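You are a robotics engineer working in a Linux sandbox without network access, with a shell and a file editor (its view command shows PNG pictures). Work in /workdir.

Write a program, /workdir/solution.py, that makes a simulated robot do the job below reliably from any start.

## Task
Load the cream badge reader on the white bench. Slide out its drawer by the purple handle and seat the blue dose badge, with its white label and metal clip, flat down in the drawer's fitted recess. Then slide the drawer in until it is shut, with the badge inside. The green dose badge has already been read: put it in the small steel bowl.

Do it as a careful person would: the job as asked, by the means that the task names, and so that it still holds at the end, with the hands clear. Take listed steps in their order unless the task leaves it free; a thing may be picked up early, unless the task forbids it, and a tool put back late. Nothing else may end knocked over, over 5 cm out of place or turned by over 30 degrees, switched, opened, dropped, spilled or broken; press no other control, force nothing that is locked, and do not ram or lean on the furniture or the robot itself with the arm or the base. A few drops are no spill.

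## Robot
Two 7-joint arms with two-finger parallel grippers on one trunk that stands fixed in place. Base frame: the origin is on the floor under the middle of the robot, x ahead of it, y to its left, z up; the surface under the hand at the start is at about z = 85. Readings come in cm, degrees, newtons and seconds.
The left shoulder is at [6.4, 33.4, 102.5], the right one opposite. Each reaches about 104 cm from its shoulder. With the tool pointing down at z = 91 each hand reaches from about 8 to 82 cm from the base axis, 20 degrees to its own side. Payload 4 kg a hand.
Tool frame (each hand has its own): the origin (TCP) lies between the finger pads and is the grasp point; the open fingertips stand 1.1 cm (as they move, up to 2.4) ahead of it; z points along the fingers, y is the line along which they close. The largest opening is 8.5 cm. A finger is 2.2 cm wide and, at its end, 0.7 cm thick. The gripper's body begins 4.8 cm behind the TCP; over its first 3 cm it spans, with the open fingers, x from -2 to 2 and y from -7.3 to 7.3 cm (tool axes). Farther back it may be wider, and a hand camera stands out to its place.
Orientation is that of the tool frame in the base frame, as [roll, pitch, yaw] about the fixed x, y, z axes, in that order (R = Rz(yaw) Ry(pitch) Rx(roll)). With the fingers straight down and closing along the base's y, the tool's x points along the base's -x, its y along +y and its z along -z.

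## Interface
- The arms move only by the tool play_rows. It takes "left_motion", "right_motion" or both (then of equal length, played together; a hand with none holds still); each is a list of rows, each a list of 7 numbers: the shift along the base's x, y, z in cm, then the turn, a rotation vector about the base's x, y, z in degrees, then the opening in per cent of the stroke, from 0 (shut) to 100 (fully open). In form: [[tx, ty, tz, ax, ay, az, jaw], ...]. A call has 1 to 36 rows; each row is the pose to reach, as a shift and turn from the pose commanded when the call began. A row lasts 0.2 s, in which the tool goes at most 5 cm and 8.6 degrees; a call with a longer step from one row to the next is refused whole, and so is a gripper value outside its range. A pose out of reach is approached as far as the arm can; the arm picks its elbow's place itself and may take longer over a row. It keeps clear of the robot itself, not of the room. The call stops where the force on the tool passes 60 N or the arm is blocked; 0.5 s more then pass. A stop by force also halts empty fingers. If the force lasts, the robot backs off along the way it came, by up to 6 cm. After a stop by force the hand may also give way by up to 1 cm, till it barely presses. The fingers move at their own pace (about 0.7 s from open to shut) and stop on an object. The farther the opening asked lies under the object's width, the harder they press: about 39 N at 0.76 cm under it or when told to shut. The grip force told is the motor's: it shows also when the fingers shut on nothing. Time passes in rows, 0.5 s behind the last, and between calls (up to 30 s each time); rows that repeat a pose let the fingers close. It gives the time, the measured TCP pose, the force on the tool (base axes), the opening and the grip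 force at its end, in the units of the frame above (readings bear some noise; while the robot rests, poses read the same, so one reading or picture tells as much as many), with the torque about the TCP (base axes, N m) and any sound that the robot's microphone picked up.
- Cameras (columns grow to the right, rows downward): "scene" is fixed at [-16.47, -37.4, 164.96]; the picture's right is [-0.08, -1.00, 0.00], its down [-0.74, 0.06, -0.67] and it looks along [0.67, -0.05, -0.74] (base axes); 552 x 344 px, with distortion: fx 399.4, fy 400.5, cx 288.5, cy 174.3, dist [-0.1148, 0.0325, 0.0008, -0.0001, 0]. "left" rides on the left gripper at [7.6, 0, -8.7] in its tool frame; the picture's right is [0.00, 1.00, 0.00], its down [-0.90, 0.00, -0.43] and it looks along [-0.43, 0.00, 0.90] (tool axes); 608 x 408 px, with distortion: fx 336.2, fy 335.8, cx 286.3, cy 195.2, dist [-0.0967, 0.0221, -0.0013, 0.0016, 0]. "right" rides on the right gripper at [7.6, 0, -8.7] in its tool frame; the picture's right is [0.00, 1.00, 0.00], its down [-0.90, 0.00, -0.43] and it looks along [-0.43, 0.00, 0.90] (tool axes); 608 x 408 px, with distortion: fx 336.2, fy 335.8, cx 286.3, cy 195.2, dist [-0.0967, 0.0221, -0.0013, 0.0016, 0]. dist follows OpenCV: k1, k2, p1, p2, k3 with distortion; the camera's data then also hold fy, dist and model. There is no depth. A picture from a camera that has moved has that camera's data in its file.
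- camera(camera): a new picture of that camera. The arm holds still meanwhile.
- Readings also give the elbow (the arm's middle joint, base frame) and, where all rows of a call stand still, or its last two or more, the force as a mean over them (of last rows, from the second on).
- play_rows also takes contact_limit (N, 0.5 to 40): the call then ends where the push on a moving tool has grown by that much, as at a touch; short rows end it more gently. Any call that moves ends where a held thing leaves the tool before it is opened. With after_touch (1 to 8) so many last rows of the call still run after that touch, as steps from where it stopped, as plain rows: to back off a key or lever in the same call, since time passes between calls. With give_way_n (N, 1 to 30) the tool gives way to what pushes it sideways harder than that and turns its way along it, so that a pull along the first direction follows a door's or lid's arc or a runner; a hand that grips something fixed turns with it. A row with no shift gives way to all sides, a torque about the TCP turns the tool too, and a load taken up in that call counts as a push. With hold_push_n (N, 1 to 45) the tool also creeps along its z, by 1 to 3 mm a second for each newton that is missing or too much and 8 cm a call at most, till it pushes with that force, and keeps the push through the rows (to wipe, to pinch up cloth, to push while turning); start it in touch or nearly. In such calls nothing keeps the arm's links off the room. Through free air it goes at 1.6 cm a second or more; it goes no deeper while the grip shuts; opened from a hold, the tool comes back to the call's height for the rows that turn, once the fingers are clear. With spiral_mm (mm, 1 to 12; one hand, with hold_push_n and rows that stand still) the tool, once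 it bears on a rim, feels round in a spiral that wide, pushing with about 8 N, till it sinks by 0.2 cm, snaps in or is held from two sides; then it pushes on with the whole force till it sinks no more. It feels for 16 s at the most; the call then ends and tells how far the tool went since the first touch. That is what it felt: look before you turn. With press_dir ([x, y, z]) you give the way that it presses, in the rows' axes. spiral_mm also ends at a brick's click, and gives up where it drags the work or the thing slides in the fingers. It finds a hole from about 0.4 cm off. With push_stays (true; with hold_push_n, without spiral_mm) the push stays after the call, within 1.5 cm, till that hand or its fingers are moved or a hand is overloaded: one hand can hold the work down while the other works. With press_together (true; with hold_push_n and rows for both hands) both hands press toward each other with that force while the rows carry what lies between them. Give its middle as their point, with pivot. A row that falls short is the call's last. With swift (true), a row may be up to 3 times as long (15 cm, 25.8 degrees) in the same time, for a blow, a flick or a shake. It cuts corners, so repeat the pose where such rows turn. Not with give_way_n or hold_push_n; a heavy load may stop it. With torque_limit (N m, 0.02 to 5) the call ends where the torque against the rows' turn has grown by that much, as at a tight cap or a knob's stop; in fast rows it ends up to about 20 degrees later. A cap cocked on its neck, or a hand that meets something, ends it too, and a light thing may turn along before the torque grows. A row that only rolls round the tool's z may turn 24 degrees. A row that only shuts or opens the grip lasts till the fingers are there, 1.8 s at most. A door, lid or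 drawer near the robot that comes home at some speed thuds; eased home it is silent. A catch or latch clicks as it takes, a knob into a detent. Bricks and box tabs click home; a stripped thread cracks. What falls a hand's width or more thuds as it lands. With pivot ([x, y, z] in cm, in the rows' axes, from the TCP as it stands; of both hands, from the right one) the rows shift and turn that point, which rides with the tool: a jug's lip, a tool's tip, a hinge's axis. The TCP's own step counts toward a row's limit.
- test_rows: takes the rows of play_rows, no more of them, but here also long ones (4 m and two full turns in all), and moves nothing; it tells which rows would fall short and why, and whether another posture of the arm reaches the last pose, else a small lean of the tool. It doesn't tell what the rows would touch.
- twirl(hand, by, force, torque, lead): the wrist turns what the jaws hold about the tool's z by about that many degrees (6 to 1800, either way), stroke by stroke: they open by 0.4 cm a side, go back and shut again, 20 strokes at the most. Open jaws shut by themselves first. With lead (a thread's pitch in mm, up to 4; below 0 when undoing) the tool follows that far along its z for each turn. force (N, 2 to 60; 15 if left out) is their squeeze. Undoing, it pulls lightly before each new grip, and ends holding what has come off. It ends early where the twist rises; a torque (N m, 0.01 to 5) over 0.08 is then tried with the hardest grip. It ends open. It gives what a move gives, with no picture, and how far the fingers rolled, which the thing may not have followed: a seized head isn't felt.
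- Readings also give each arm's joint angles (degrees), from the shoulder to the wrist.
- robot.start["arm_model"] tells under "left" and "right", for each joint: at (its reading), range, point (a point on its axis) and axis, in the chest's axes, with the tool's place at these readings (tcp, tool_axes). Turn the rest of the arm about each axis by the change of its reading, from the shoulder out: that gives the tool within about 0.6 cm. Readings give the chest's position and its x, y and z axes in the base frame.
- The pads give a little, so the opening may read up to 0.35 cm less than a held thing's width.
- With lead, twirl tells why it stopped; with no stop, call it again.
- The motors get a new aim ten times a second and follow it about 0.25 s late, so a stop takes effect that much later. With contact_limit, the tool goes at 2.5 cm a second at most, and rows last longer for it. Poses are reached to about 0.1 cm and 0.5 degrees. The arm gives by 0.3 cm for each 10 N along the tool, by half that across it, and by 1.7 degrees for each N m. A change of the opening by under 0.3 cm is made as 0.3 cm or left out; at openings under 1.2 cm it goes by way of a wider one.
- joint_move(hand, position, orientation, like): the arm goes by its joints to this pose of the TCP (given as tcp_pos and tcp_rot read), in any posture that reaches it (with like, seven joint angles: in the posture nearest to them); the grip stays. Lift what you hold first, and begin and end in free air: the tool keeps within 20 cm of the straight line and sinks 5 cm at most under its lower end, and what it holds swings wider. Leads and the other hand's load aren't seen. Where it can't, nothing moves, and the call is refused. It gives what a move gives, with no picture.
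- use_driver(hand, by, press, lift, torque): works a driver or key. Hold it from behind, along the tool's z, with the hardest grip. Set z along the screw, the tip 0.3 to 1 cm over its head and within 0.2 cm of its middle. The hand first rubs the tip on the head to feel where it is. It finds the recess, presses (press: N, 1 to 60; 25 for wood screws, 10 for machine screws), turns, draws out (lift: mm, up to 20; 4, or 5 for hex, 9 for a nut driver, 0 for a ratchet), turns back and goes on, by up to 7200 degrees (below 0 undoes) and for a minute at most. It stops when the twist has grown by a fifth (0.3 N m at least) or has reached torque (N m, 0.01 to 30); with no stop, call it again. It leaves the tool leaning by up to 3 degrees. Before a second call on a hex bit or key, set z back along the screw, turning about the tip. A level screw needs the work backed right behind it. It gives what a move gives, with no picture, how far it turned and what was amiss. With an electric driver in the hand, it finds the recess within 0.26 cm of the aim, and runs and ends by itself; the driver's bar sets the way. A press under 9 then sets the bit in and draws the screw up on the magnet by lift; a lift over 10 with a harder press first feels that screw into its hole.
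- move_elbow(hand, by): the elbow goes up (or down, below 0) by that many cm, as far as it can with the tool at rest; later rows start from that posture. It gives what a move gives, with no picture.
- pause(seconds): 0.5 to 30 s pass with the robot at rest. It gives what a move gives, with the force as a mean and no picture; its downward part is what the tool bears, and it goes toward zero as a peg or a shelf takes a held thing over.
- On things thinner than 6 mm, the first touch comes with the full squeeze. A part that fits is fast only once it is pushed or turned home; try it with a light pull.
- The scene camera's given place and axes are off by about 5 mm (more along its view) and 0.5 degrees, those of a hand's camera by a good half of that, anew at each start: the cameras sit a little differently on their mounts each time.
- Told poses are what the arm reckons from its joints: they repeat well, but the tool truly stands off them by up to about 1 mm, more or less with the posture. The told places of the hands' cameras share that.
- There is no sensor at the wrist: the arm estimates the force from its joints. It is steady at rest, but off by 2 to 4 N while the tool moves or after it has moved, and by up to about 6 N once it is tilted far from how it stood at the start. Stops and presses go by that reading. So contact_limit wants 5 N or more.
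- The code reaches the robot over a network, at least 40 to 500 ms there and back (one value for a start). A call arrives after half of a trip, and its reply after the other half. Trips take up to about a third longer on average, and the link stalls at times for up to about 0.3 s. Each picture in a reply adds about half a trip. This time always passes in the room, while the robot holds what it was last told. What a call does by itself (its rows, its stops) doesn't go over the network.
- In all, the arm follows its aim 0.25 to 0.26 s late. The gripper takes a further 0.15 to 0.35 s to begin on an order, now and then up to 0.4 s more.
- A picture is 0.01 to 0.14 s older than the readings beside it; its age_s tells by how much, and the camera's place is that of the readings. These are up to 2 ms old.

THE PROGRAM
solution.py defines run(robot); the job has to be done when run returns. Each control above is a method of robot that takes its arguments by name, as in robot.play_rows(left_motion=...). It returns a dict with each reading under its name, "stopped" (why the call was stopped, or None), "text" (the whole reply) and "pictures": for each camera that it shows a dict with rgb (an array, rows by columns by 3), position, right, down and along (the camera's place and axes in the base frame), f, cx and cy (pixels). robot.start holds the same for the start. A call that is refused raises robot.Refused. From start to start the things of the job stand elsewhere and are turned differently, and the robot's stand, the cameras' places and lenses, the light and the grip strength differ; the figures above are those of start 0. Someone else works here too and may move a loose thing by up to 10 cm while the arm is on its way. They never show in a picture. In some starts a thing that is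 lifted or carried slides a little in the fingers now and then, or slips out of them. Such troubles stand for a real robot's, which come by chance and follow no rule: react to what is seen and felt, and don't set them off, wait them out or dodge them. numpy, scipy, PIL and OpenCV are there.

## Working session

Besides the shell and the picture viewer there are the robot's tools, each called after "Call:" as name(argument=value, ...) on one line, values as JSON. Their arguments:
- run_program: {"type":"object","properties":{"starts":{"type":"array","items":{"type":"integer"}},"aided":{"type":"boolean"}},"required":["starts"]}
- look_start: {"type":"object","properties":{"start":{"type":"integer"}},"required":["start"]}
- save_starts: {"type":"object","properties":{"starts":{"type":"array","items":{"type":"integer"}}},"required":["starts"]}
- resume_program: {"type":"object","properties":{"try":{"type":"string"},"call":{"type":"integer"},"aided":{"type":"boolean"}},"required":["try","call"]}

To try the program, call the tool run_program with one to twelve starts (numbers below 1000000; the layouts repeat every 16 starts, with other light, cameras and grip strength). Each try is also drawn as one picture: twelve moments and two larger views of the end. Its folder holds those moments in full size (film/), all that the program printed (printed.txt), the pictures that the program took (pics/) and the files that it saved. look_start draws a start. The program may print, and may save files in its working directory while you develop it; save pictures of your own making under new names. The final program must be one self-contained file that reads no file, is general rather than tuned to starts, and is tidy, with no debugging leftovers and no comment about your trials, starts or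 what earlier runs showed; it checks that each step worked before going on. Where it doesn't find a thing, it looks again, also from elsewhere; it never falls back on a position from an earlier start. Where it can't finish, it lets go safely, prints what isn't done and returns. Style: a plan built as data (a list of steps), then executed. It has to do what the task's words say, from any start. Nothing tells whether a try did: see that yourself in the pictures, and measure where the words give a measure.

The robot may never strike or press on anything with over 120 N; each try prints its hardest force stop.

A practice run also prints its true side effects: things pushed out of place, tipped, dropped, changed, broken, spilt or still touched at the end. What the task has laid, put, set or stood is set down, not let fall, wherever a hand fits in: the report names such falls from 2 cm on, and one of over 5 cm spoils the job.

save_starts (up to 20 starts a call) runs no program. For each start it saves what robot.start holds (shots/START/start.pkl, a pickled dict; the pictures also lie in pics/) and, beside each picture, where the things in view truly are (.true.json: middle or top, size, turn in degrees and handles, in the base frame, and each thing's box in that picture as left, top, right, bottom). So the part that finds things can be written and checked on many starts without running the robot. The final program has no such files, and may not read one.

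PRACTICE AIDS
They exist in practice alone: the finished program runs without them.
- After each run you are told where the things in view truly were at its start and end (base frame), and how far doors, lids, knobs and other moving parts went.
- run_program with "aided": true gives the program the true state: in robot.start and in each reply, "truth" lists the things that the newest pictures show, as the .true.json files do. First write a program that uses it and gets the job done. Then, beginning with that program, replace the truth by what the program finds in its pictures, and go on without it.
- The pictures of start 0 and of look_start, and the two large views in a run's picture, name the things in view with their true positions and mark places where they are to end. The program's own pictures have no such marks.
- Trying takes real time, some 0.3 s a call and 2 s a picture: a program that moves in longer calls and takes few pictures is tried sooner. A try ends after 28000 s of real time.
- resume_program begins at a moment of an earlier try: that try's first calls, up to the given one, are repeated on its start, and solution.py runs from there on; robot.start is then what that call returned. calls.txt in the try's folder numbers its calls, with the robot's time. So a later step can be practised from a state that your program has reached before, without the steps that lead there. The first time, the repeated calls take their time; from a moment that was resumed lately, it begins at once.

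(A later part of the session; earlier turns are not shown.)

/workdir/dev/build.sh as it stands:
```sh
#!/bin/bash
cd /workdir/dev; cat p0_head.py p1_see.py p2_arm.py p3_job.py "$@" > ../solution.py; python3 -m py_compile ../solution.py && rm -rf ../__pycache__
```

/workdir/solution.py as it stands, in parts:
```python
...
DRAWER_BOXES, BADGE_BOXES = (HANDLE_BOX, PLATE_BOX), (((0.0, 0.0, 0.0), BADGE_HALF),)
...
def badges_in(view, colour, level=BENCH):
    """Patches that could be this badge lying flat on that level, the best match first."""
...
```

```bash
cd /workdir; cat dev/p3_job.py; cat dev/p9_debug.py
```

```text
# ---------------------------------------------------------------- grasps and clearances

def pinch(lean, along, backwards):
    """The tool in the badge's frame, gripping its long sides with the fingertips just above its underside."""
    flip = Pose(np.zeros(3), turn(z=180 * backwards))
    tool = Pose(np.zeros(3), aim(0, lean))
    lowest_corner = tool.at([-FINGER_HALF_WIDTH, 0, fingertip(2 * BADGE_HALF[1])])
    return flip @ tool.moved(np.array([along, 0, 0.12 - BADGE_HALF[2]]) - lowest_corner)


def handle_grip(lean):
    """The tool in the drawer's frame, gripping the handle's sides just short of the front plate."""
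    tool = Pose(np.zeros(3), aim(0, lean))
    foremost_corner = tool.at([FINGER_HALF_WIDTH, 0, fingertip(HANDLE_WIDTH)])
    return tool.moved(np.array([1.15, 0, 0.1]) - foremost_corner)


def lattice(middle, half, count=3):
    axes = [np.linspace(m - h, m + h, count) for m, h in zip(middle, half)]
    return np.stack(np.meshgrid(*axes), axis=-1).reshape(-1, 3)


def finger_points(width):
    """Points on both fingers in the tool frame: the pads and the thicker links behind them."""
    y, tip = (width + FINGER_THICKNESS) / 2, fingertip(width)
    one = np.vstack([lattice((0, y, tip - 1.0), (FINGER_HALF_WIDTH, FINGER_THICKNESS / 2, 1.0), 5),
                     lattice((0, y + 0.5, tip - 2.4), (0.8, 0.4, 1.2)),
                     lattice((0, y + 1.5, tip - 4.8), (1.4, 1.5, 1.2))])
    return np.vstack([one, one * [1, -1, 1]])


def hand_points(width):
    return np.vstack([finger_points(width), lattice((0, 0, -6.3), (2, 6.5, 1.5), 5),
                      lattice((0, 0, -14), (4.2, 4.2, 5)), lattice((8.2, 0, -10), (2.4, 2.4, 2))])


def clearance(points, obstacles):
    """The least gap between the points and obstacles, each (pose, middle, half size) of a box."""
    gaps = [(np.abs(pose.inverse().at(points) - middle) - half).max(axis=1).min() for pose, middle, half in obstacles]
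    return min(gaps, default=np.inf)


def bowl_boxes(place):
    """Two crossed pairs of boxes that together stand for the round bowl."""
    return [(Pose(place, turn(z=angle)), (0, 0, -2.2), (3.45, 1.45, 2.2)) for angle in (0, 45, 90, 135)]


def stood_in_bowl(bowl, heading, held):
    """The tool's pose with the held badge standing steeply in the bowl, and its gap to the wall."""
    lower_end_is_clip = held.R[:, 0] @ [1, 0, 1] > 0
    badge = Pose(np.zeros(3), turn(y=STANDING_PITCH) @ turn(z=0 if lower_end_is_clip else 180))
    if held.R[:, 2] @ [1, 0, -1] < 0:
        badge = badge @ Pose(np.zeros(3), turn(x=180))
    tool = badge @ held.inverse()
    solid = badge.at(np.vstack([lattice((0, 0, 0), BADGE_HALF, 9), lattice(*CLIP_BOX)]))
    points = np.vstack([solid, tool.at(finger_points(RELEASE_WIDTH))]) - solid[:, 2].min() * UP
    depth = BOWL_RIM - BOWL_FLOOR
    points = points[points[:, 2] < depth + 0.2]
    wall = FLOOR_RADIUS + (RIM_INNER - FLOOR_RADIUS) * points[:, 2] / depth
    gap, shift = max(((wall - np.hypot(points[:, 0] + x, points[:, 1])).min(), x) for x in np.arange(-3, 3, 0.05))
    floor = Pose(np.r_[bowl[:2], BOWL_FLOOR - solid[:, 2].min()], turn(z=heading))
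    return floor.slid(x=shift) @ tool, gap


# ---------------------------------------------------------------- the job

class Job:
    def __init__(self, robot):
        self.robot = robot
        self.arms = [Arm(robot, name) for name in ("left", "right")]
        self.first_views = [View(robot.start["pictures"]["scene"])]
        self.first_views += [arm.look(robot.start["pictures"][arm.name]) for arm in self.arms]
        self.arm = None
        self.shut = self.drawer = self.bowl = None
        self.last_seen = {}
        self.carried = None

    # ---- choosing an arm and finding things

    def nearest_arm(self, *places):
        def effort(arm):
            return max(apart(arm.shoulder, place) for place in places) - 6 * (arm is self.arm)
        return min(self.arms, key=effort)

    def use(self, arm):
        for other in self.arms:
            if other is not arm:
                other.park()
        self.arm = arm
        return arm

    def scene(self):
        return View(self.robot.camera(camera="scene")["pictures"]["scene"])

    def outlooks(self):
        """Ever more views of the bench: the scene now, the first pictures, then sweeps with the hands."""
        if self.arm is not None:
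            yield self.scene()
        yield from self.first_views
        for arm in self.arms:
            arm.park()
        yield self.scene()
        for arm in self.arms[::-1]:
            for side in (0, -45, 45):
                target = np.r_[arm.shoulder[:2] + 55 * turn(z=side)[:2, 0], BENCH]
                try:
                    yield self.use(arm).look_at(target, 45, lean=40)
                except Trouble as trouble:
                    print("A view was left out:", trouble)

    def search(self, name, spot, inspect):
        """Inspect likely places closely until the thing is confirmed, beginning where it was last seen."""
        def places():
            if name in self.last_seen:
                yield self.last_seen[name]
            for view in self.outlooks():
                yield from (seen.pose for seen in spot(view)[:2])

        tried = []
        for place in places():
            if all(apart(place.p, other.p) > 4 for other in tried):
                tried.append(place)
                found = inspect(place)
                if found is not None:
                    self.last_seen[name] = found
                    return found
        raise Trouble(f"the {name} was not found")

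    def obstacles(self, view, colour):
        """Boxes for the reader and for what else the view shows near this badge."""
        boxes = []
        if self.drawer is not None:
            boxes += [(self.shut, *READER_BOX)] + [(self.drawer, *box) for box in DRAWER_BOXES]
        for seen in badges_in(view, "green" if colour == "blue" else "blue"):
            boxes += [(seen.pose, *BADGE_BOXES[0])] * (seen.match > 0.6)
        bowls = [seen.pose.p for seen in bowls_in(view) if seen.match > 0.35]
        for place in bowls or ([] if self.bowl is None else [self.bowl]):
            boxes += bowl_boxes(place)
        return boxes

    # ---- the drawer

    def find_drawer(self):
        def inspect(guess):
            arm = self.use(self.nearest_arm(guess.p))
            found = drawers_in(arm.look_at(guess.p, 28, guess.heading, lean=40))
            return found[0].pose if found and found[0].match > 0.85 else None

        self.drawer = self.shut = self.search(
            "drawer", lambda view: [seen for seen in drawers_in(view) if seen.match > 0.55], inspect)

    def measure_drawer(self, view, expected):
        """The drawer's pose near the expected one, or None if it does not show clearly."""
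        poses = [(fit([blob], DRAWER_BOXES, expected, LEVEL)[0], blob) for blob in view.blobs("purple")
                 if blob.area > 1500]
        found = best_first([Sighting(pose, blob.overlap(pose, DRAWER_BOXES)) for pose, blob in poses])
        return found[0].pose if found and found[0].match > 0.88 else None

    def note_drawer(self, view, expected):
        found = self.measure_drawer(view, expected)
        if found is None:
            found = self.measure_drawer(self.arm.look_at(expected.p, 28, expected.heading, lean=40), expected)
        if found is None:
            raise Trouble("the drawer's front does not show")
        self.drawer = found

    def drawn_out(self):
        return -self.shut.inverse().at(self.drawer.p)[0]

    def take_handle(self):
        """Grip the handle in a way that serves for the drawer's whole travel; gives that grip."""
        arm = self.use(self.nearest_arm(self.shut.p))
        ends = [self.drawer, self.shut, self.shut.slid(x=-TRAVEL)]
        choices = []
        for lean in range(30, 75, 5):
            grip = handle_grip(lean)
            poses = [(ends[0] @ grip).slid(z=-5)] + [end @ grip for end in ends] + [(ends[2] @ grip).slid(z=-5)]
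            choices.append((((lean - 45) / 20) ** 2, poses, grip))
        grip = arm.travel(choices)
        unopened = self.drawer is self.shut
        self.note_drawer(arm.look(), self.drawer)
        if unopened:
            self.shut = self.drawer
        arm.opening = HANDLE_WIDTH + 1.8
        arm.follow((self.drawer @ grip).slid(z=-3))
        if arm.creep(self.drawer @ grip, 0.4, contact_limit=10) > 0.5:
            raise Trouble("the fingers met something on the way to the handle")
        arm.grip(0.0)
        if abs(arm.width - HANDLE_WIDTH) > 0.45:
            raise Trouble("the fingers missed the handle")
        return grip

    def leave_handle(self, grip):
        arm = self.arm
        expected = arm.pose @ grip.inverse()
        arm.grip(HANDLE_WIDTH + 1.8)
        arm.follow(arm.pose.slid(z=-5))
        arm.grip(STROKE)
        self.note_drawer(arm.look(), Pose(np.r_[expected.p[:2], HANDLE_HEIGHT], self.drawer.R))

    def slide_out(self):
        grip = self.take_handle()
        arm, inwards = self.arm, self.drawer.R[:, 0]
        goal = arm.pose.moved(-inwards * (TRAVEL - self.drawn_out()))
        if TRAVEL - self.drawn_out() > 2:
            arm.creep(goal.moved(inwards * 1.5), 0.5, give_way_n=6)
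        arm.creep(arm.pose.moved(inwards * ((goal.p - arm.pose.p) @ inwards)), 0.25, contact_limit=15)
        self.leave_handle(grip)

    def is_out(self):
        return self.drawn_out() > TRAVEL - 0.8

    def slide_in(self):
        grip = self.take_handle()
        arm, inwards = self.arm, self.drawer.R[:, 0]
        home = arm.pose.moved(inwards * self.drawn_out())

        def left():
            return (home.p - arm.pose.p) @ inwards

        if left() > 1.5:
            arm.creep(arm.pose.moved(inwards * (left() - 1.0)), 0.45, give_way_n=6)
        for push in (12, 25, 40):
            arm.creep(arm.pose.moved(inwards * (left() + 0.25 + 0.025 * push)), 0.12, contact_limit=push)
            if left() < 0.1:
                break
        self.leave_handle(grip)

    def is_shut(self):
        return self.drawn_out() < 0.15

    # ---- badges

    def flat_badge(self, view, colour):
        """The badge if the view shows it whole and lying flat on the bench."""
        for seen in badges_in(view, colour)[:1]:
            if seen.match > 0.88 and seen.blob.whole:
                return by_label(seen.blob, seen.pose)

    def find_badge(self, colour, arm_for):
        def inspect(guess):
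            for _ in range(2):
                self.view = self.use(arm_for(guess.p)).look_at(guess.p, 27)
                found = self.flat_badge(self.view, colour)
                glimpses = [seen for seen in badges_in(self.view, colour) if seen.match > 0.3]
                if found is not None or not glimpses:
                    return found
                guess = glimpses[0].pose

        return self.search(colour + " badge", lambda view: [seen for seen in badges_in(view, colour) if seen.match > 0.5],
                           inspect)

    def pick_up(self, colour, badge, ways):
        """Pick the badge up in the best of the ways, each (cost, pinch, onward poses); gives that way."""
        arm = self.arm
        obstacles, choices = self.obstacles(self.view, colour), []
        for way in ways:
            cost, grasp, onward = way
            tool = badge @ grasp
            gap = min(clearance(tool.moved(UP * rise).at(hand_points(PICK_WIDTH)), obstacles) for rise in (0, 2, 4))
            if gap > -0.2:
                poses = [tool.moved(UP * 5), tool, tool.moved(UP * LIFT), *onward]
                choices.append((cost + 4 * max(1.0 - gap, 0), poses, way))
        way = arm.travel(choices)
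        seen = self.flat_badge(arm.look(), colour)
        if seen is None or apart(seen.p, badge.p) > 1.0 or np.linalg.norm(turn_between(seen, badge)) > 10:
            raise Trouble(f"the {colour} badge is no longer where it was")
        tool = seen @ way[1]
        arm.opening = PICK_WIDTH
        arm.follow(tool.moved(UP * 2.5))
        if arm.creep(tool, 0.3, contact_limit=8) > 0.35:
            raise Trouble(f"the fingers met something on the way to the {colour} badge")
        arm.grip(HOLD_WIDTH)
        if not self.holding():
            raise Trouble(f"the fingers missed the {colour} badge")
        self.carried = arm.pose
        arm.follow(arm.pose.moved(UP * LIFT))
        return way

    def holding(self):
        return abs(self.arm.width - 2 * BADGE_HALF[1]) < 0.35 and self.arm.opening == HOLD_WIDTH

    def in_hand(self, view, colour, expected):
        """The badge's pose in the tool frame."""
        found = []
        for blob in view.blobs(colour) if self.holding() else []:
            for pitch in (0, -25, 25) if blob.area > 2500 else ():
                pose = fit([blob], BADGE_BOXES, view.tool @ expected @ Pose(np.zeros(3), turn(y=pitch)), PINCHED)[0]
                found.append(Sighting(pose, blob.overlap(pose, BADGE_BOXES) - abs(pitch) / 2500))
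        found = best_first(found)
        if not found or found[0].match < 0.85:
            raise Trouble(f"the {colour} badge is not in the fingers as it should be")
        return view.tool.inverse() @ found[0].pose

    def set_down(self, tool, slack):
        """Lower the held badge until it touches, then let go and rise."""
        arm = self.arm
        arm.creep(tool.moved(-UP * 0.5), 0.15, contact_limit=7)
        if arm.pose.p[2] - tool.p[2] > slack:
            raise Trouble("the badge met something before it was down")
        self.release()

    def release(self):
        arm = self.arm
        arm.grip(RELEASE_WIDTH)
        self.carried = None
        arm.creep(arm.pose.moved(UP * 5), 0.6)
        arm.grip(STROKE)

    def seat_of(self, backwards):
        """Where the badge's body lies when it is in the middle of the recess, clip included."""
        seat = self.drawer.slid(*RECESS_MIDDLE).slid(z=BADGE_HALF[2]) @ Pose(np.zeros(3), turn(z=180 * backwards))
        return seat.slid(x=(BADGE_HALF[0] - CLIP_END) / 2)

    def seat_blue(self):
        arm = self.nearest_arm(self.shut.p)
        badge = self.find_badge("blue", lambda place: arm)
        ways = []
        for lean in range(25, 55, 5):
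            for backwards in (False, True):
                grasp = pinch(lean, -0.3, backwards)
                above = (self.seat_of(backwards) @ grasp).moved(UP * HOVER)
                onward = [above.moved(-14 * self.drawer.R[:, 0]), above, above.moved(-UP * HOVER)]
                ways.append((((lean - 30) / 12) ** 2, grasp, onward))
        _, grasp, onward = self.pick_up("blue", badge, ways)
        held, backwards = grasp.inverse(), grasp.R[0, 0] < 0
        arm.follow(onward[0])
        view = arm.look()
        self.drawer = self.measure_drawer(view, self.drawer) or self.drawer
        held = self.in_hand(view, "blue", held)
        arm.follow((self.seat_of(backwards) @ held.inverse()).moved(UP * HOVER))
        arm.follow(arm.pose.moved(UP * (2.0 - HOVER)))
        held = self.in_hand(arm.look(), "blue", held)
        tool = self.seat_of(backwards) @ held.inverse()
        arm.follow(tool.moved(UP * 1.5))
        self.set_down(tool, 0.5)

    def is_seated(self):
        recess = self.drawer.slid(*RECESS_MIDDLE)
        for seen in badges_in(self.arm.look(), "blue", recess.p[2])[:1]:
            badge = by_label(seen.blob, seen.pose)
            if badge is not None and seen.match > 0.9:
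                outline = recess.inverse().at(badge.at(np.vstack([corners(*BADGE_BOXES[0]), corners(*CLIP_BOX)])))
                return bool(np.all(np.abs(outline[:, :2]) < RECESS_HALF + 0.1))
        return False

    # ---- the bowl

    def green_hint(self):
        for view in self.first_views:
            for seen in badges_in(view, "green")[:1]:
                if seen.match > 0.75:
                    return [seen.pose.p]
        return []

    def find_bowl(self):
        def inspect(guess):
            arm = self.use(self.nearest_arm(guess.p, *self.green_hint()))
            for _ in range(2):
                found = bowls_in(arm.look_at(guess.p, 26))
                if not found or found[0].match < 0.15:
                    return None
                if found[0].match > 0.5 and apart(found[0].pose.p, guess.p) < 5:
                    return found[0].pose
                guess = found[0].pose

        self.bowl = self.search("bowl", lambda view: [seen for seen in bowls_in(view) if seen.match > 0.45], inspect).p

    def bowl_green(self):
        badge = self.find_badge("green", lambda place: self.nearest_arm(place, self.bowl))
        arm, ways = self.arm, []
        for lean in (45, 35):
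            for backwards in (False, True):
                grasp = pinch(lean, -1.8, backwards)
                tool, gap = stood_in_bowl(np.zeros(3), 0, grasp.inverse())
                for heading in arm.side_of(self.bowl) + np.arange(-150, 151, 30):
                    final = Pose(self.bowl * [1, 1, 0], turn(z=heading)) @ tool
                    swing = abs(wrap(heading - (badge @ grasp).heading))
                    ways.append(((45 - lean) / 10 + 0.7 * (not backwards) + swing / 150, grasp,
                                 [final.moved(UP * BOWL_HOVER), final]))
        _, grasp, onward = self.pick_up("green", badge, ways)
        heading, held = onward[0].heading, grasp.inverse()
        arm.follow(arm.pose.moved(UP * (onward[0].p[2] - arm.pose.p[2])), onward[0])
        view = arm.look()
        held = self.in_hand(view, "green", held)
        rim = rim_near(view, self.bowl)
        if rim.match < 0.45:
            raise Trouble("the bowl is no longer where it was")
        self.bowl = rim.pose.p
        tool, gap = stood_in_bowl(self.bowl, heading, held)
        arm.follow(tool.moved(UP * (BOWL_RIM - BOWL_FLOOR + 0.5)))
        self.set_down(tool, 1.5)

    def is_in_bowl(self):
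        view = self.arm.look_at(self.bowl, 24, self.arm.pose.heading)
        rim = rim_near(view, self.bowl)
        blobs = [blob for blob in view.blobs("green") if blob.area > 600]
        return rim.match > 0.5 and any(apart(view.on_level(blob.middle, BOWL_RIM - 1.5)[0], rim.pose.p) < 1.8
                                       for blob in blobs)

    # ---- ending

    def let_go(self):
        """Put down whatever is held, open the fingers and back away."""
        arm = self.arm
        if arm is None:
            return
        if self.carried is not None and self.holding():
            arm.follow(arm.pose.moved(UP * max(BENCH + 14 - arm.pose.p[2], 0)), self.carried.moved(UP * LIFT),
                       self.carried.moved(UP * 1.5))
            arm.creep(self.carried, 0.15, contact_limit=7)
            self.release()
        self.carried = None
        if arm.opening < STROKE:
            arm.grip(min(arm.width + 0.6, STROKE))
            arm.creep(arm.pose.slid(z=-5), 0.6)
            arm.grip(STROKE)

    def clear_hands(self):
        for arm in self.arms:
            arm.park()


@dataclass
class Step:
    name: str
    act: callable
    check: callable = None
    needs: str = None
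    tries: int = 3


def make_plan(job):
    return [
        Step("find the drawer", job.find_drawer, tries=2),
        Step("slide the drawer out", job.slide_out, job.is_out, needs="find the drawer"),
        Step("seat the blue badge", job.seat_blue, job.is_seated, needs="slide the drawer out", tries=7),
        Step("slide the drawer in", job.slide_in, job.is_shut, needs="seat the blue badge"),
        Step("find the bowl", job.find_bowl, tries=2),
        Step("put the green badge in the bowl", job.bowl_green, job.is_in_bowl, needs="find the bowl", tries=7),
        Step("take the hands clear", job.clear_hands, tries=2),
    ]


def carry_out(job, step):
    mishaps = (Trouble, job.robot.Refused)
    for _ in range(step.tries):
        try:
            step.act()
            if step.check is None or step.check():
                return True
            print(f"{step.name}: the check failed")
        except mishaps as trouble:
            print(f"{step.name}: {trouble}")
            try:
                job.let_go()
            except mishaps as trouble:
                print(f"letting go: {trouble}")
    return False


def run(robot):
    job, done = Job(robot), []
    plan = make_plan(job)
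    for step in plan:
        if step.needs in (None, *done) and carry_out(job, step):
            done.append(step.name)
    undone = [step.name for step in plan if step.name not in done]
    print("Not done: " + "; ".join(undone) if undone else "All done.")


# ---- dev only
import traceback, time as _time
class _Spy:
    def __init__(s, robot):
        s._r=robot; s.start=robot.start; s.Refused=robot.Refused; s.n=0; s.truth={}; s._keep(robot.start)
    def _keep(s,r):
        for t in r.get('truth',[]) or []: s.truth[t['name']]=t
    def __getattr__(s,name):
        f=getattr(s._r,name)
        def g(**kw):
            s.n+=1
            who=[x.name for x in traceback.extract_stack()[:-1] if x.name not in('g','play','carry_out','run','_run','<module>','w')][-3:]
            try: r=f(**kw)
            except s._r.Refused as e:
                print(s.n,name,who,'REFUSED',e); raise
            s._keep(r)
            h='left' if 'left_motion' in kw or kw.get('hand')=='left' else 'right'
            if name in('play_rows','joint_move'):
                extra={k:v for k,v in r.items() if 'sound' in k or 'hear' in k or 'micro' in k}
                print(s.n,h[0],'/'.join(who),'t',r['time'],r[h+'_tcp_pos'],r[h+'_tcp_rot'],'F',r[h+'_contact_force'],'w',r[h+'_width'],r[h+'_grip_force'],'q',[int(x) for x in r[h+'_joint angles']],(r['stopped'] or '')[:110],extra or '')
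            elif name=='test_rows':
                if 'short' in r['text']: print(s.n,'test','/'.join(who),r['text'][:200])
            else:
                print(s.n,name,kw,'/'.join(who),[(t['name'][:6],t['centre'],t.get('yaw'),t.get('tilt'),t.get('now')) for t in r.get('truth',[]) or [] if 'dose' in t['name'] or 'galli' in t['name'] or 'reader drawer' in t['name']])
            return r
        return g
def _show(x):
    if isinstance(x,Pose): return f'Pose({x.p.round(2)},{Rotation.from_matrix(x.R).as_euler("xyz",degrees=True).round(1)})'
    if isinstance(x,Sighting): return f'{_show(x.pose)} m={x.match:.2f}'
    if isinstance(x,(list,tuple)): return '['+', '.join(_show(y) for y in x[:3])+']'
    return str(x)
def _wrap(owner,name):
    f=getattr(owner,name) if owner else globals()[name]
    def w(*a,**k):
        r=f(*a,**k); print('     ',name,'->',_show(r),('expected '+_show(a[3])) if name=='in_hand' else ''); return r
    if owner: setattr(owner,name,w)
    else: globals()[name]=w
for _n in 'measure_drawer flat_badge in_hand is_seated is_in_bowl is_out is_shut search'.split():
    if hasattr(Job,_n): _wrap(Job,_n)
for _n in 'mount_error bowls_in'.split(): _wrap(None,_n)
_run=run
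def run(robot):
    _run(_Spy(robot))
```

```bash
cd /workdir; cut -c1-260 runs/005_start0/printed.txt; ls runs/005_start0 runs/005_start0/pics
```

```text
      mount_error -> [Pose([-0.29  0.09  0.24],[0.1 0.1 0.1]), 1.0] 
      mount_error -> [Pose([0.21 0.06 0.35],[-0.   0.2 -0.2]), 0.890625] 
2 l park/travel/follow t 6.8 [39.86, 18.52, 116.12] [-179.8, -0.1, -81.3] F [0.5, 2.1, 1.0] w 8.5 0.0 q [42, 7, 23, 78, -2, 95, 61]  
3 l park/travel/follow t 12.6 [33.98, 41.97, 114.97] [179.6, 0.0, 17.9] F [0.9, -1.4, -2.6] w 8.5 0.1 q [28, -5, 42, 91, 3, 92, -4]  
5 r look_at/travel/follow t 17.5 [40.17, -61.92, 107.54] [180.0, -19.9, -111.7] F [0.4, -0.4, -0.6] w 8.5 0.0 q [0, 17, 36, 86, 9, 74, -78]  
6 r look_at/travel/follow t 22.2 [40.05, -75.85, 103.19] [-179.7, -40.0, -43.7] F [-1.1, -0.5, -0.9] w 8.5 0.1 q [-60, 12, -4, 110, -21, 19, 30]  
7 camera {'camera': 'right'} inspect/look_at/look [('badge ', [51.2, -86.6, 88.0], None, None, 0.0), ('blue d', [41.4, -58.5, 85.4], -154.0, 0, None), ('green ', [38.6, -48.5, 85.4], -167.0, 0, None), ('steel ', [27.3, -57.2, 87.2], 27.0, 0, None)]
      mount_error -> [Pose([0.21 0.05 0.35],[-0.1  0.1 -0.2]), 1.0] 
      search -> Pose([ 47.79 -83.5   88.6 ],[  0.    0.  -42.9]) 
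9 r take_handle/travel/follow t 25.7 [44.49, -80.45, 100.99] [179.8, -40.0, -42.3] F [-0.4, -1.2, 0.7] w 8.5 0.0 q [-57, 21, -3, 101, -20, 19, 29]  
10 r take_handle/travel/follow t 27.8 [44.56, -80.46, 93.63] [179.8, -40.0, -42.8] F [-0.8, 0.8, 0.3] w 8.5 0.1 q [-62, 28, -11, 107, -23, 5, 34]  
11 camera {'camera': 'right'} slide_out/take_handle/look [('badge ', [51.2, -86.6, 88.0], None, None, 0.0), ('blue d', [41.4, -58.5, 85.4], -154.0, 0, None), ('green ', [38.6, -48.5, 85.4], -167.0, 0, None), ('steel ', [27.3, -57.2, 87.2], 27.0, 0, None)]
      measure_drawer -> Pose([ 47.68 -83.45  88.6 ],[  0.    0.  -42.6]) 
12 r slide_out/take_handle/follow t 30.0 [45.38, -81.35, 92.17] [179.8, -40.0, -42.7] F [-0.6, -1.3, 1.7] w 4.64 0.1 q [-62, 31, -11, 106, -22, 4, 34]  
13 r slide_out/take_handle/creep t 32.6 [46.77, -82.56, 89.81] [-179.7, -40.1, -42.7] F [0.0, 0.0, -0.4] w 4.64 0.0 q [-63, 35, -13, 104, -22, 2, 34]  
14 r slide_out/take_handle/grip t 34.6 [46.74, -82.58, 89.85] [-179.7, -40.1, -42.7] F [-0.7, 0.2, 0.6] w 2.81 38.9 q [-63, 35, -13, 104, -22, 2, 34]  
15 r _run_code/slide_out/creep t 39.0 [40.61, -77.01, 89.81] [-178.4, -40.9, -42.8] F [1.1, -1.1, -0.5] w 2.81 39.1 q [-79, 31, -28, 119, -18, -7, 36]  
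16 r _run_code/slide_out/creep t 41.5 [39.44, -75.94, 89.85] [-178.4, -40.8, -42.9] F [0.3, -3.1, -0.5] w 2.81 39.0 q [-82, 30, -31, 121, -17, -8, 36]  
17 r slide_out/leave_handle/grip t 43.3 [39.53, -75.94, 89.84] [-177.5, -40.9, -43.0] F [-0.8, -0.3, -0.5] w 4.64 0.1 q [-83, 31, -32, 121, -16, -7, 36]  
18 r slide_out/leave_handle/follow t 45.1 [36.94, -73.86, 93.59] [-177.5, -40.9, -43.0] F [0.0, -0.2, 0.8] w 4.64 0.0 q [-91, 23, -38, 124, -15, -2, 34]  
19 r slide_out/leave_handle/grip t 47.2 [36.96, -73.87, 93.58] [-177.5, -40.9, -43.0] F [0.1, -0.2, 1.0] w 8.5 0.1 q [-91, 23, -38, 124, -15, -2, 34]  
20 camera {'camera': 'right'} slide_out/leave_handle/look [('badge ', [43.9, -80.0, 88.0], None, None, 9.84), ('blue d', [41.4, -58.5, 85.4], -154.0, 0, None), ('green ', [38.6, -48.5, 85.4], -167.0, 0, None), ('steel ', [27.3, -57.2, 87.2], 27.0, 0, None)]
      measure_drawer -> Pose([ 40.42 -76.8   88.6 ],[  0.    0.  -42.7]) 
      is_out -> True 
21 camera {'camera': 'scene'} places/outlooks/scene [('badge ', [43.9, -80.0, 88.0], None, None, 9.84), ('blue d', [41.4, -58.5, 85.4], -154.0, 0, None), ('green ', [38.6, -48.5, 85.4], -167.0, 0, None)]
23 r look_at/travel/follow t 50.7 [36.96, -73.88, 101.06] [-177.5, -40.9, -43.0] F [0.0, -1.2, -0.9] w 8.5 0.1 q [-95, 13, -40, 117, -17, 13, 32]  
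24 r look_at/travel/follow t 53.7 [36.14, -54.06, 101.44] [179.8, -24.9, -35.0] F [0.3, -0.8, 0.3] w 8.5 0.1 q [-80, -6, -40, 122, -9, 37, 10]  
25 camera {'camera': 'right'} inspect/look_at/look [('badge ', [43.9, -80.0, 88.0], None, None, 9.84), ('blue d', [41.4, -58.5, 85.4], -154.0, 0, None), ('green ', [38.6, -48.5, 85.4], -167.0, 0, None), ('steel ', [27.3, -57.2, 87.2], 27.0, 0, None)]
      flat_badge -> Pose([ 41.28 -58.11  85.45],[  0.    0.  -63.9]) 
      search -> Pose([ 41.28 -58.11  85.45],[  0.    0.  -63.9]) 
Traceback (most recent call last):
  File "solution.py", line 1115, in run
    _run(_Spy(robot))
    ~~~~^^^^^^^^^^^^^
  File "solution.py", line 1067, in run
    if step.needs in (None, *done) and carry_out(job, step):
                                       ~~~~~~~~~^^^^^^^^^^^
  File "solution.py", line 1050, in carry_out
    step.act()
    ~~~~~~~~^^
  File "solution.py", line 926, in seat_blue
    _, grasp, onward = self.pick_up("blue", badge, ways)
                       ~~~~~~~~~~~~^^^^^^^^^^^^^^^^^^^^^
  File "solution.py", line 857, in pick_up
    obstacles, choices = self.obstacles(self.view, colour), []
                         ~~~~~~~~~~~~~~^^^^^^^^^^^^^^^^^^^
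  File "solution.py", line 736, in obstacles
    boxes += [(seen.pose, *BADGE_BOXES[0])] * (seen.match > 0.6)
             ~~~~~~~~~~~~~~~~~~~~~~~~~~~~~~~^~~~~~~~~~~~~~~~~~~~
TypeError: can't multiply sequence by non-int of type 'numpy.bool'
runs/005_start0:
calls.txt
film
film.png
pics
printed.txt
solution.py

runs/005_start0/pics:
000_left.json
000_left.png
000_right.json
000_right.png
000_scene.json
000_scene.png
010_right.json
010_right.png
015_right.json
015_right.png
027_right.json
027_right.png
028_scene.json
028_scene.png
033_right.json
033_right.png
```

```bash
cd /workdir; grep -E "slide_out|leave_handle|take_handle" runs/005_start5/printed.txt runs/005_start7/printed.txt | cut -d: -f2- | cut -c1-240; cat runs/005_start0/calls.txt | cut -c1-300 | head -30
```

```text
9 l take_handle/travel/follow t 25.1 [88.56, 38.16, 90.84] [179.8, -65.2, 51.4] F [1.8, -1.3, 0.4] w 8.52 0.0 q [22, 69, 22, 49, 54, 49, -102]  
10 camera {'camera': 'left'} slide_out/take_handle/look [('badge ', [95.3, 46.6, 88.0], None, None, 0.0), ('blue d', [69.2, 21.2, 85.4], -74.0, 0, None), ('green ', [50.0, 28.7, 85.4], 102.0, 0, None), ('steel ', [39.0, 56.0, 87.2], -176.0,
11 l slide_out/take_handle/follow t 26.7 [89.77, 39.8, 90.01] [179.8, -65.1, 51.4] F [1.1, -2.5, 1.3] w 4.64 0.0 q [20, 70, 22, 46, 54, 48, -100]  
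12 l slide_out/take_handle/creep t 29.0 [91.41, 41.96, 88.72] [-180.0, -64.7, 51.2] F [2.4, -2.8, -1.1] w 4.64 0.1 q [16, 73, 21, 40, 52, 48, -97]  
13 l slide_out/take_handle/grip t 30.6 [91.51, 41.82, 88.75] [179.8, -64.7, 51.3] F [4.5, -3.6, -1.4] w 2.79 20.8 q [16, 73, 21, 40, 52, 48, -97]  
14 l _run_code/slide_out/creep t 34.7 [86.37, 35.41, 88.74] [179.6, -64.7, 51.4] F [6.2, -3.2, -1.7] w 2.79 20.5 q [26, 68, 24, 54, 54, 48, -107]  
15 l _run_code/slide_out/creep t 36.9 [85.38, 34.17, 88.75] [179.7, -64.7, 51.4] F [2.4, -3.3, -1.4] w 2.79 20.5 q [28, 68, 24, 56, 54, 48, -108]  
16 l slide_out/leave_handle/grip t 38.5 [85.26, 34.2, 88.74] [179.7, -64.7, 51.4] F [0.2, -2.2, -0.9] w 4.64 0.1 q [28, 68, 24, 56, 54, 48, -108]  
17 l slide_out/leave_handle/follow t 40.0 [82.46, 30.69, 90.87] [179.7, -64.7, 51.5] F [1.0, -2.1, -1.2] w 4.64 0.1 q [32, 64, 25, 61, 54, 51, -110]  
18 l slide_out/leave_handle/grip t 41.8 [82.46, 30.69, 90.88] [179.7, -64.7, 51.5] F [1.0, -1.9, -1.3] w 8.52 0.1 q [32, 64, 25, 61, 54, 51, -110]  
19 camera {'camera': 'left'} slide_out/leave_handle/look [('badge ', [89.1, 38.9, 88.0], None, None, 9.87), ('blue d', [69.2, 21.2, 85.4], -74.0, 0, None), ('green ', [50.0, 28.7, 85.4], 102.0, 0, None), ('steel ', [39.0, 56.0, 87.2], -176.
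9 r take_handle/travel/follow t 25.4 [86.14, -34.03, 101.02] [-179.9, -39.9, 0.5] F [1.8, 1.1, 1.4] w 8.52 0.0 q [-6, 45, -11, 58, 12, 36, -5]  
10 r take_handle/travel/follow t 27.2 [86.19, -34.03, 93.65] [-179.9, -39.9, 0.9] F [2.9, 0.3, 2.0] w 8.52 0.0 q [-6, 49, -10, 65, 12, 26, -6]  
11 camera {'camera': 'right'} slide_out/take_handle/look [('badge ', [95.3, -33.8, 88.0], None, None, 0.0), ('blue d', [65.9, -15.3, 85.4], -19.0, 0, None), ('green ', [58.0, -10.0, 85.4], -108.0, 0, None), ('steel ', [51.9, 26.4, 87.2], -8
12 r slide_out/take_handle/follow t 29.0 [87.43, -33.97, 92.14] [179.5, -39.8, 1.8] F [2.5, 2.3, 2.1] w 4.6 0.0 q [-5, 52, -10, 62, 13, 26, -5]  
13 r slide_out/take_handle/creep t 31.4 [89.43, -33.96, 89.8] [-180.0, -40.1, 1.2] F [2.0, 1.6, 2.0] w 4.6 0.2 q [-5, 56, -10, 57, 12, 26, -5]  
14 r slide_out/take_handle/grip t 33.2 [89.39, -33.88, 89.85] [-179.9, -40.1, 1.1] F [1.5, 3.2, 1.9] w 2.79 19.3 q [-5, 56, -10, 57, 12, 26, -5]  
15 r _run_code/slide_out/creep t 37.5 [81.1, -34.03, 89.83] [-179.1, -40.0, 0.6] F [5.0, 2.7, 1.1] w 2.79 19.7 q [-6, 45, -8, 80, 12, 14, -7]  
16 r _run_code/slide_out/creep t 39.7 [79.59, -34.1, 89.84] [-178.9, -39.9, 0.6] F [6.2, 2.6, 0.3] w 2.79 19.7 q [-7, 44, -8, 84, 12, 12, -7]  
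17 r slide_out/leave_handle/grip t 41.3 [79.6, -34.18, 89.86] [-178.9, -39.9, 0.1] F [3.3, 0.3, 0.6] w 4.64 0.1 q [-6, 44, -8, 84, 12, 12, -7]  
18 r slide_out/leave_handle/follow t 43.0 [76.38, -34.28, 93.68] [-178.9, -39.9, 0.1] F [3.2, 0.8, -0.1] w 4.64 0.0 q [-8, 37, -9, 89, 12, 13, -7]  
19 r slide_out/leave_handle/grip t 44.8 [76.39, -34.27, 93.66] [-178.9, -39.9, 0.1] F [3.2, 0.8, -0.1] w 8.52 0.1 q [-8, 37, -9, 89, 12, 13, -7]  
20 camera {'camera': 'right'} slide_out/leave_handle/look [('badge ', [85.5, -34.0, 88.0], None, None, 9.82), ('blue d', [65.9, -15.3, 85.4], -19.0, 0, None), ('green ', [58.0, -10.0, 85.4], -108.0, 0, None), ('steel ', [51.9, 26.4, 87.2], 
1 0.9 s test_rows
2 6.8 s play_rows
3 12.6 s play_rows
4 12.9 s test_rows
5 17.5 s play_rows
6 22.2 s play_rows
7 22.5 s camera
8 23.7 s test_rows
9 25.7 s play_rows
10 27.8 s play_rows
11 28.1 s camera
12 30.0 s play_rows
13 32.6 s play_rows
14 34.6 s play_rows
15 39.0 s play_rows
16 41.5 s play_rows
17 43.3 s play_rows
18 45.1 s play_rows
19 47.2 s play_rows
20 47.5 s camera
21 48.0 s camera
22 48.7 s test_rows
23 50.7 s play_rows
24 53.7 s play_rows
25 54.0 s camera
```

```bash
cd /workdir; python3 - <<'E'
import re
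p='dev/p3_job.py'; s=open(p).read()
s=s.replace('''        for seen in badges_in(view, "green" if colour == "blue" else "blue"):
            boxes += [(seen.pose, *BADGE_BOXES[0])] * (seen.match > 0.6)
''','''        others = badges_in(view, "green" if colour == "blue" else "blue")
        boxes += [(seen.pose, *BADGE_BOXES[0]) for seen in others if seen.match > 0.6]
''')
s=s.replace("        self.carried = None\n\n    # ---- choosing","        self.carried = self.view = None\n\n    # ---- choosing")
open(p,'w').write(s)
E
dev/build.sh p9_debug.py; wc -l solution.py dev/p*.py
```

```text
  1115 solution.py
   103 dev/p0_head.py
   296 dev/p1_see.py
   201 dev/p2_arm.py
   470 dev/p3_job.py
    45 dev/p9_debug.py
  2230 total
```

Call:
run_program(starts=[0,7], aided=true)

```text
start 0: the program ran to its end; ended at 194 s after 96 calls; force stops 0; side effects: none; picture: runs/006_start0/film.png
truly, at the start (base frame, cm): badge reader drawer middle [51.2, -86.6, 88.0], slid to 0.0 (shut 0.0, open 10.0); blue dose badge middle [41.4, -58.5, 85.4], turned -154.0 degrees; badge reader bay top [53.1, -88.4, 87.5], turned -132.0 degrees; green dose badge middle [38.6, -48.5, 85.4], turned -167.0 degrees; steel gallipot middle [27.3, -57.2, 87.2], turned 27.0 degrees; third plate cassette middle [71.7, -56.6, 88.7], turned -128.0 degrees; second plate cassette middle [71.7, -56.6, 87.2], turned -130.0 degrees; first plate cassette middle [71.7, -56.6, 85.7], turned -132.0 degrees; gauge zero key middle [74.8, -36.9, 87.4], slid to -0.0 (shut 0.0, open 0.3); badge read key middle [56.4, -86.7, 96.4], slid to -0.0 (shut 0.0, open 0.3)
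truly, at the end (base frame, cm): badge reader drawer middle [51.2, -86.6, 88.0], slid to 0.0 (shut 0.0, open 10.0); green dose badge middle [27.2, -57.6, 88.1], turned 162.0 degrees; steel gallipot middle [27.5, -56.9, 87.2], turned 27.0 degrees
truly, parts that move: badge reader drawer slides from 0 (shut) to 100 (open) mm: 0 at the start, 0 to 98 on the way, 0 at the end; gauge zero key slides from 0 (shut) to 3 (open) mm: -0 at the start, -0 to -0 on the way, -0 at the end; badge read key slides from 0 (shut) to 3 (open) mm: -0 at the start, -0 to -0 on the way, -0 at the end; badge clear key slides from 0 (shut) to 3 (open) mm: -0 at the start, -0 to -0 on the way, -0 at the end; badge drawer slides from 0 (shut) to 540 (open) mm: 0 at the start, 0 to 0 on the way, 0 at the end; gauge power key slides from 0 (shut) to 3 (open) mm: -0 at the start, -0 to -0 on the way, -0 at the end
F [1.9, 1.4, -0.8] w 4.91 0.1 q [-67, 55, -40, 83, 1, 83, 133]  
81 r bowl_green/pick_up/grip t 158.2 [39.01, -50.52, 87.53] [179.8, -45.3, 102.8] F [1.8, 1.3, -0.9] w 3.59 30.6 q [-67, 55, -40, 83, 1, 83, 133]  
82 r bowl_green/pick_up/follow t 160.2 [39.02, -50.56, 94.55] [179.8, -45.3, 102.8] F [0.8, 1.2, -0.3] w 3.59 30.3 q [-68, 49, -42, 80, -1, 91, 131]  
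83 r _run_code/bowl_green/follow t 162.0 [38.98, -50.58, 97.32] [179.8, -45.3, 102.8] F [1.6, 1.5, -1.2] w 3.59 30.1 q [-68, 47, -43, 78, -2, 95, 130]  
84 r _run_code/bowl_green/follow t 166.4 [27.62, -56.8, 97.38] [180.0, 15.3, 71.7] F [1.3, -0.1, -0.5] w 3.59 30.2 q [-67, 5, -36, 118, 22, 55, 90]  
85 camera {'camera': 'right'} _run_code/bowl_green/look [('badge ', [51.2, -86.6, 88.0], None, None, 0.0), ('green ', [27.4, -57.6, 94.5], 162.0, 62, None), ('steel ', [27.3, -57.2, 87.2], 27.0, 0, None)]
      in_hand -> Pose([0.32 0.   3.49],[-180.    49.8 -180. ]) expected Pose([ 0.41 -0.    3.36],[180.  45. 180.])
86 r _run_code/bowl_green/follow t 168.9 [27.62, -56.74, 96.04] [179.9, 10.1, 71.2] F [-0.1, 0.7, 0.1] w 3.59 30.1 q [-70, 7, -35, 118, 17, 53, 96]  
87 r bowl_green/set_down/creep t 176.7 [27.57, -56.72, 91.35] [179.9, 10.1, 71.7] F [0.1, -0.5, 0.0] w 3.59 30.1 q [-67, 12, -33, 123, 23, 45, 89] stopped in row 35 (right hand): the force on the tool changed by as much as was asked; the commanded pose now  
88 r set_down/release/grip t 178.3 [27.57, -56.72, 91.36] [179.9, 10.1, 71.7] F [0.1, -0.4, 0.3] w 4.1 0.1 q [-67, 12, -33, 123, 23, 45, 89]  
89 r set_down/release/creep t 181.1 [27.54, -56.68, 96.36] [179.9, 10.1, 71.7] F [-1.6, -0.7, -1.2] w 4.1 0.1 q [-70, 7, -34, 118, 16, 54, 98]  
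90 r set_down/release/grip t 183.1 [27.54, -56.67, 96.34] [179.9, 10.1, 71.7] F [-1.6, -0.9, -1.2] w 8.5 0.0 q [-70, 7, -34, 118, 16, 54, 98]  
92 r look_at/travel/follow t 185.3 [27.63, -56.72, 100.99] [179.9, 10.1, 71.7] F [-0.7, 0.5, -0.4] w 8.5 0.0 q [-71, 3, -33, 112, 12, 62, 103]  
93 r look_at/travel/follow t 188.5 [23.26, -62.16, 102.35] [-179.9, -25.1, 51.7] F [2.2, -0.3, -1.7] w 8.5 0.1 q [-94, 17, -23, 96, -13, 81, 127]  
94 camera {'camera': 'right'} is_in_bowl/look_at/look [('badge ', [51.2, -86.6, 88.0], None, None, 0.0), ('green ', [27.2, -57.6, 88.1], 162.0, 46, None), ('steel ', [27.5, -56.9, 87.2], 27.0, 0, None)]
      is_in_bowl -> True 
96 r park/travel/follow t 194.0 [33.98, -41.99, 115.0] [-179.9, -0.1, -17.5] F [0.7, -1.2, 0.5] w 8.5 0.1 q [-82, -3, -58, 88, -2, 92, 5]  
All done.

start 7: the program ran to its end; ended at 216 s after 119 calls; force stops 0; side effects: none; picture: runs/006_start7/film.png
truly, at the start (base frame, cm): badge reader drawer middle [95.3, -33.8, 88.0], slid to 0.0 (shut 0.0, open 10.0); blue dose badge middle [65.9, -15.3, 85.4], turned -19.0 degrees; green dose badge middle [58.0, -10.0, 85.4], turned -108.0 degrees; steel gallipot middle [51.9, 26.4, 87.2], turned -85.0 degrees; gauge zero key middle [78.3, 18.5, 87.4], slid to -0.0 (shut 0.0, open 0.3); gauge power key middle [78.2, 20.8, 87.4], slid to -0.0 (shut 0.0, open 0.3); force gauge middle [83.9, 23.0, 87.0], turned -89.0 degrees; third plate cassette middle [89.6, 2.1, 88.7], turned -85.0 degrees; second plate cassette middle [89.6, 2.1, 87.2], turned -87.0 degrees; first plate cassette middle [89.6, 2.1, 85.7], turned -89.0 degrees; right top view marker middle [79.4, -42.7, 85.3], turned -79.0 degrees
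truly, at the end (base frame, cm): badge reader drawer middle [95.3, -33.8, 88.0], slid to 0.0 (shut 0.0, open 10.0); green dose badge middle [51.6, 26.5, 87.8], turned -92.0 degrees; steel gallipot middle [51.9, 26.4, 87.2], turned -86.0 degrees
truly, parts that move: badge reader drawer slides from 0 (shut) to 100 (open) mm: 0 at the start, 0 to 98 on the way, 0 at the end; gauge zero key slides from 0 (shut) to 3 (open) mm: -0 at the start, -0 to -0 on the way, -0 at the end; gauge power key slides from 0 (shut) to 3 (open) mm: -0 at the start, -0 to -0 on the way, -0 at the end; badge read key slides from 0 (shut) to 3 (open) mm: -0 at the start, -0 to -0 on the way, -0 at the end; badge clear key slides from 0 (shut) to 3 (open) mm: -0 at the start, -0 to -0 on the way, -0 at the end
37, -4.55, 87.56] [-180.0, -45.2, -16.8] F [0.9, 2.5, 0.6] w 4.91 0.1 q [76, 42, 40, 113, 10, -6, -46]  
104 l bowl_green/pick_up/grip t 185.3 [54.37, -4.55, 87.59] [-180.0, -45.2, -16.8] F [1.1, 2.8, 0.7] w 3.6 19.3 q [76, 42, 40, 113, 10, -6, -46]  
105 l bowl_green/pick_up/follow t 187.2 [54.35, -4.61, 94.61] [-179.9, -45.2, -16.8] F [1.9, 3.1, -1.6] w 3.6 19.0 q [77, 33, 41, 109, 12, 4, -43]  
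106 l _run_code/bowl_green/follow t 188.8 [54.35, -4.59, 98.22] [-180.0, -45.2, -16.8] F [0.8, 2.3, -1.2] w 3.6 19.0 q [78, 28, 41, 107, 12, 10, -42]  
107 l _run_code/bowl_green/follow t 192.8 [51.69, 26.45, 98.18] [-179.5, 15.1, -8.0] F [-1.1, 0.5, 0.0] w 3.6 19.8 q [18, 35, 17, 72, -8, 89, 7]  
108 camera {'camera': 'left'} _run_code/bowl_green/look [('badge ', [95.3, -33.8, 88.0], None, None, 0.0), ('green ', [51.4, 26.5, 94.4], -98.0, 60, None), ('steel ', [51.9, 26.4, 87.2], -85.0, 0, None)]
      in_hand -> Pose([ 0.35 -0.    3.28],[180.  -46.2   0. ]) expected Pose([ 0.41 -0.    3.36],[180. -45.  -0.])
109 l _run_code/bowl_green/follow t 194.6 [51.71, 26.5, 96.66] [180.0, 13.8, -8.2] F [-0.8, -0.3, 0.1] w 3.6 19.7 q [17, 35, 17, 75, -8, 85, 7]  
110 l bowl_green/set_down/creep t 202.1 [51.76, 26.49, 92.29] [179.9, 13.8, -8.2] F [-0.9, -0.1, 0.9] w 3.6 19.2 q [17, 37, 16, 79, -9, 78, 8] stopped in row 34 (left hand): the force on the tool changed by as much as was asked; the commanded pose now l 
111 l set_down/release/grip t 203.5 [51.76, 26.5, 92.29] [179.9, 13.8, -8.2] F [-0.8, 0.2, 0.6] w 4.12 0.1 q [17, 37, 16, 79, -9, 78, 8]  
112 l set_down/release/creep t 206.1 [51.73, 26.48, 97.29] [180.0, 13.8, -8.2] F [-1.3, -0.3, 0.0] w 4.12 0.0 q [17, 34, 17, 74, -8, 86, 7]  
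113 l set_down/release/grip t 208.2 [51.73, 26.48, 97.26] [180.0, 13.8, -8.2] F [-1.4, -0.2, 0.0] w 8.52 0.1 q [17, 34, 17, 74, -8, 86, 7]  
115 l look_at/travel/follow t 209.9 [51.72, 26.5, 101.02] [180.0, 13.8, -8.2] F [-0.4, -0.3, 0.6] w 8.52 0.1 q [17, 33, 17, 69, -7, 91, 7]  
116 l look_at/travel/follow t 212.9 [45.57, 27.57, 102.41] [-179.9, -25.0, -8.4] F [1.3, 2.0, -1.3] w 8.52 0.1 q [23, -2, 15, 118, 0, 38, 0]  
117 camera {'camera': 'left'} is_in_bowl/look_at/look [('badge ', [95.3, -33.8, 88.0], None, None, 0.0), ('green ', [51.6, 26.5, 87.8], -92.0, 43, None), ('steel ', [51.9, 26.4, 87.2], -86.0, 0, None)]
      is_in_bowl -> True 
119 l park/travel/follow t 216.4 [33.96, 41.95, 114.98] [179.8, 0.0, 17.8] F [0.1, 0.8, 0.8] w 8.52 0.0 q [11, -4, 27, 90, 1, 92, -2]  
All done.
```

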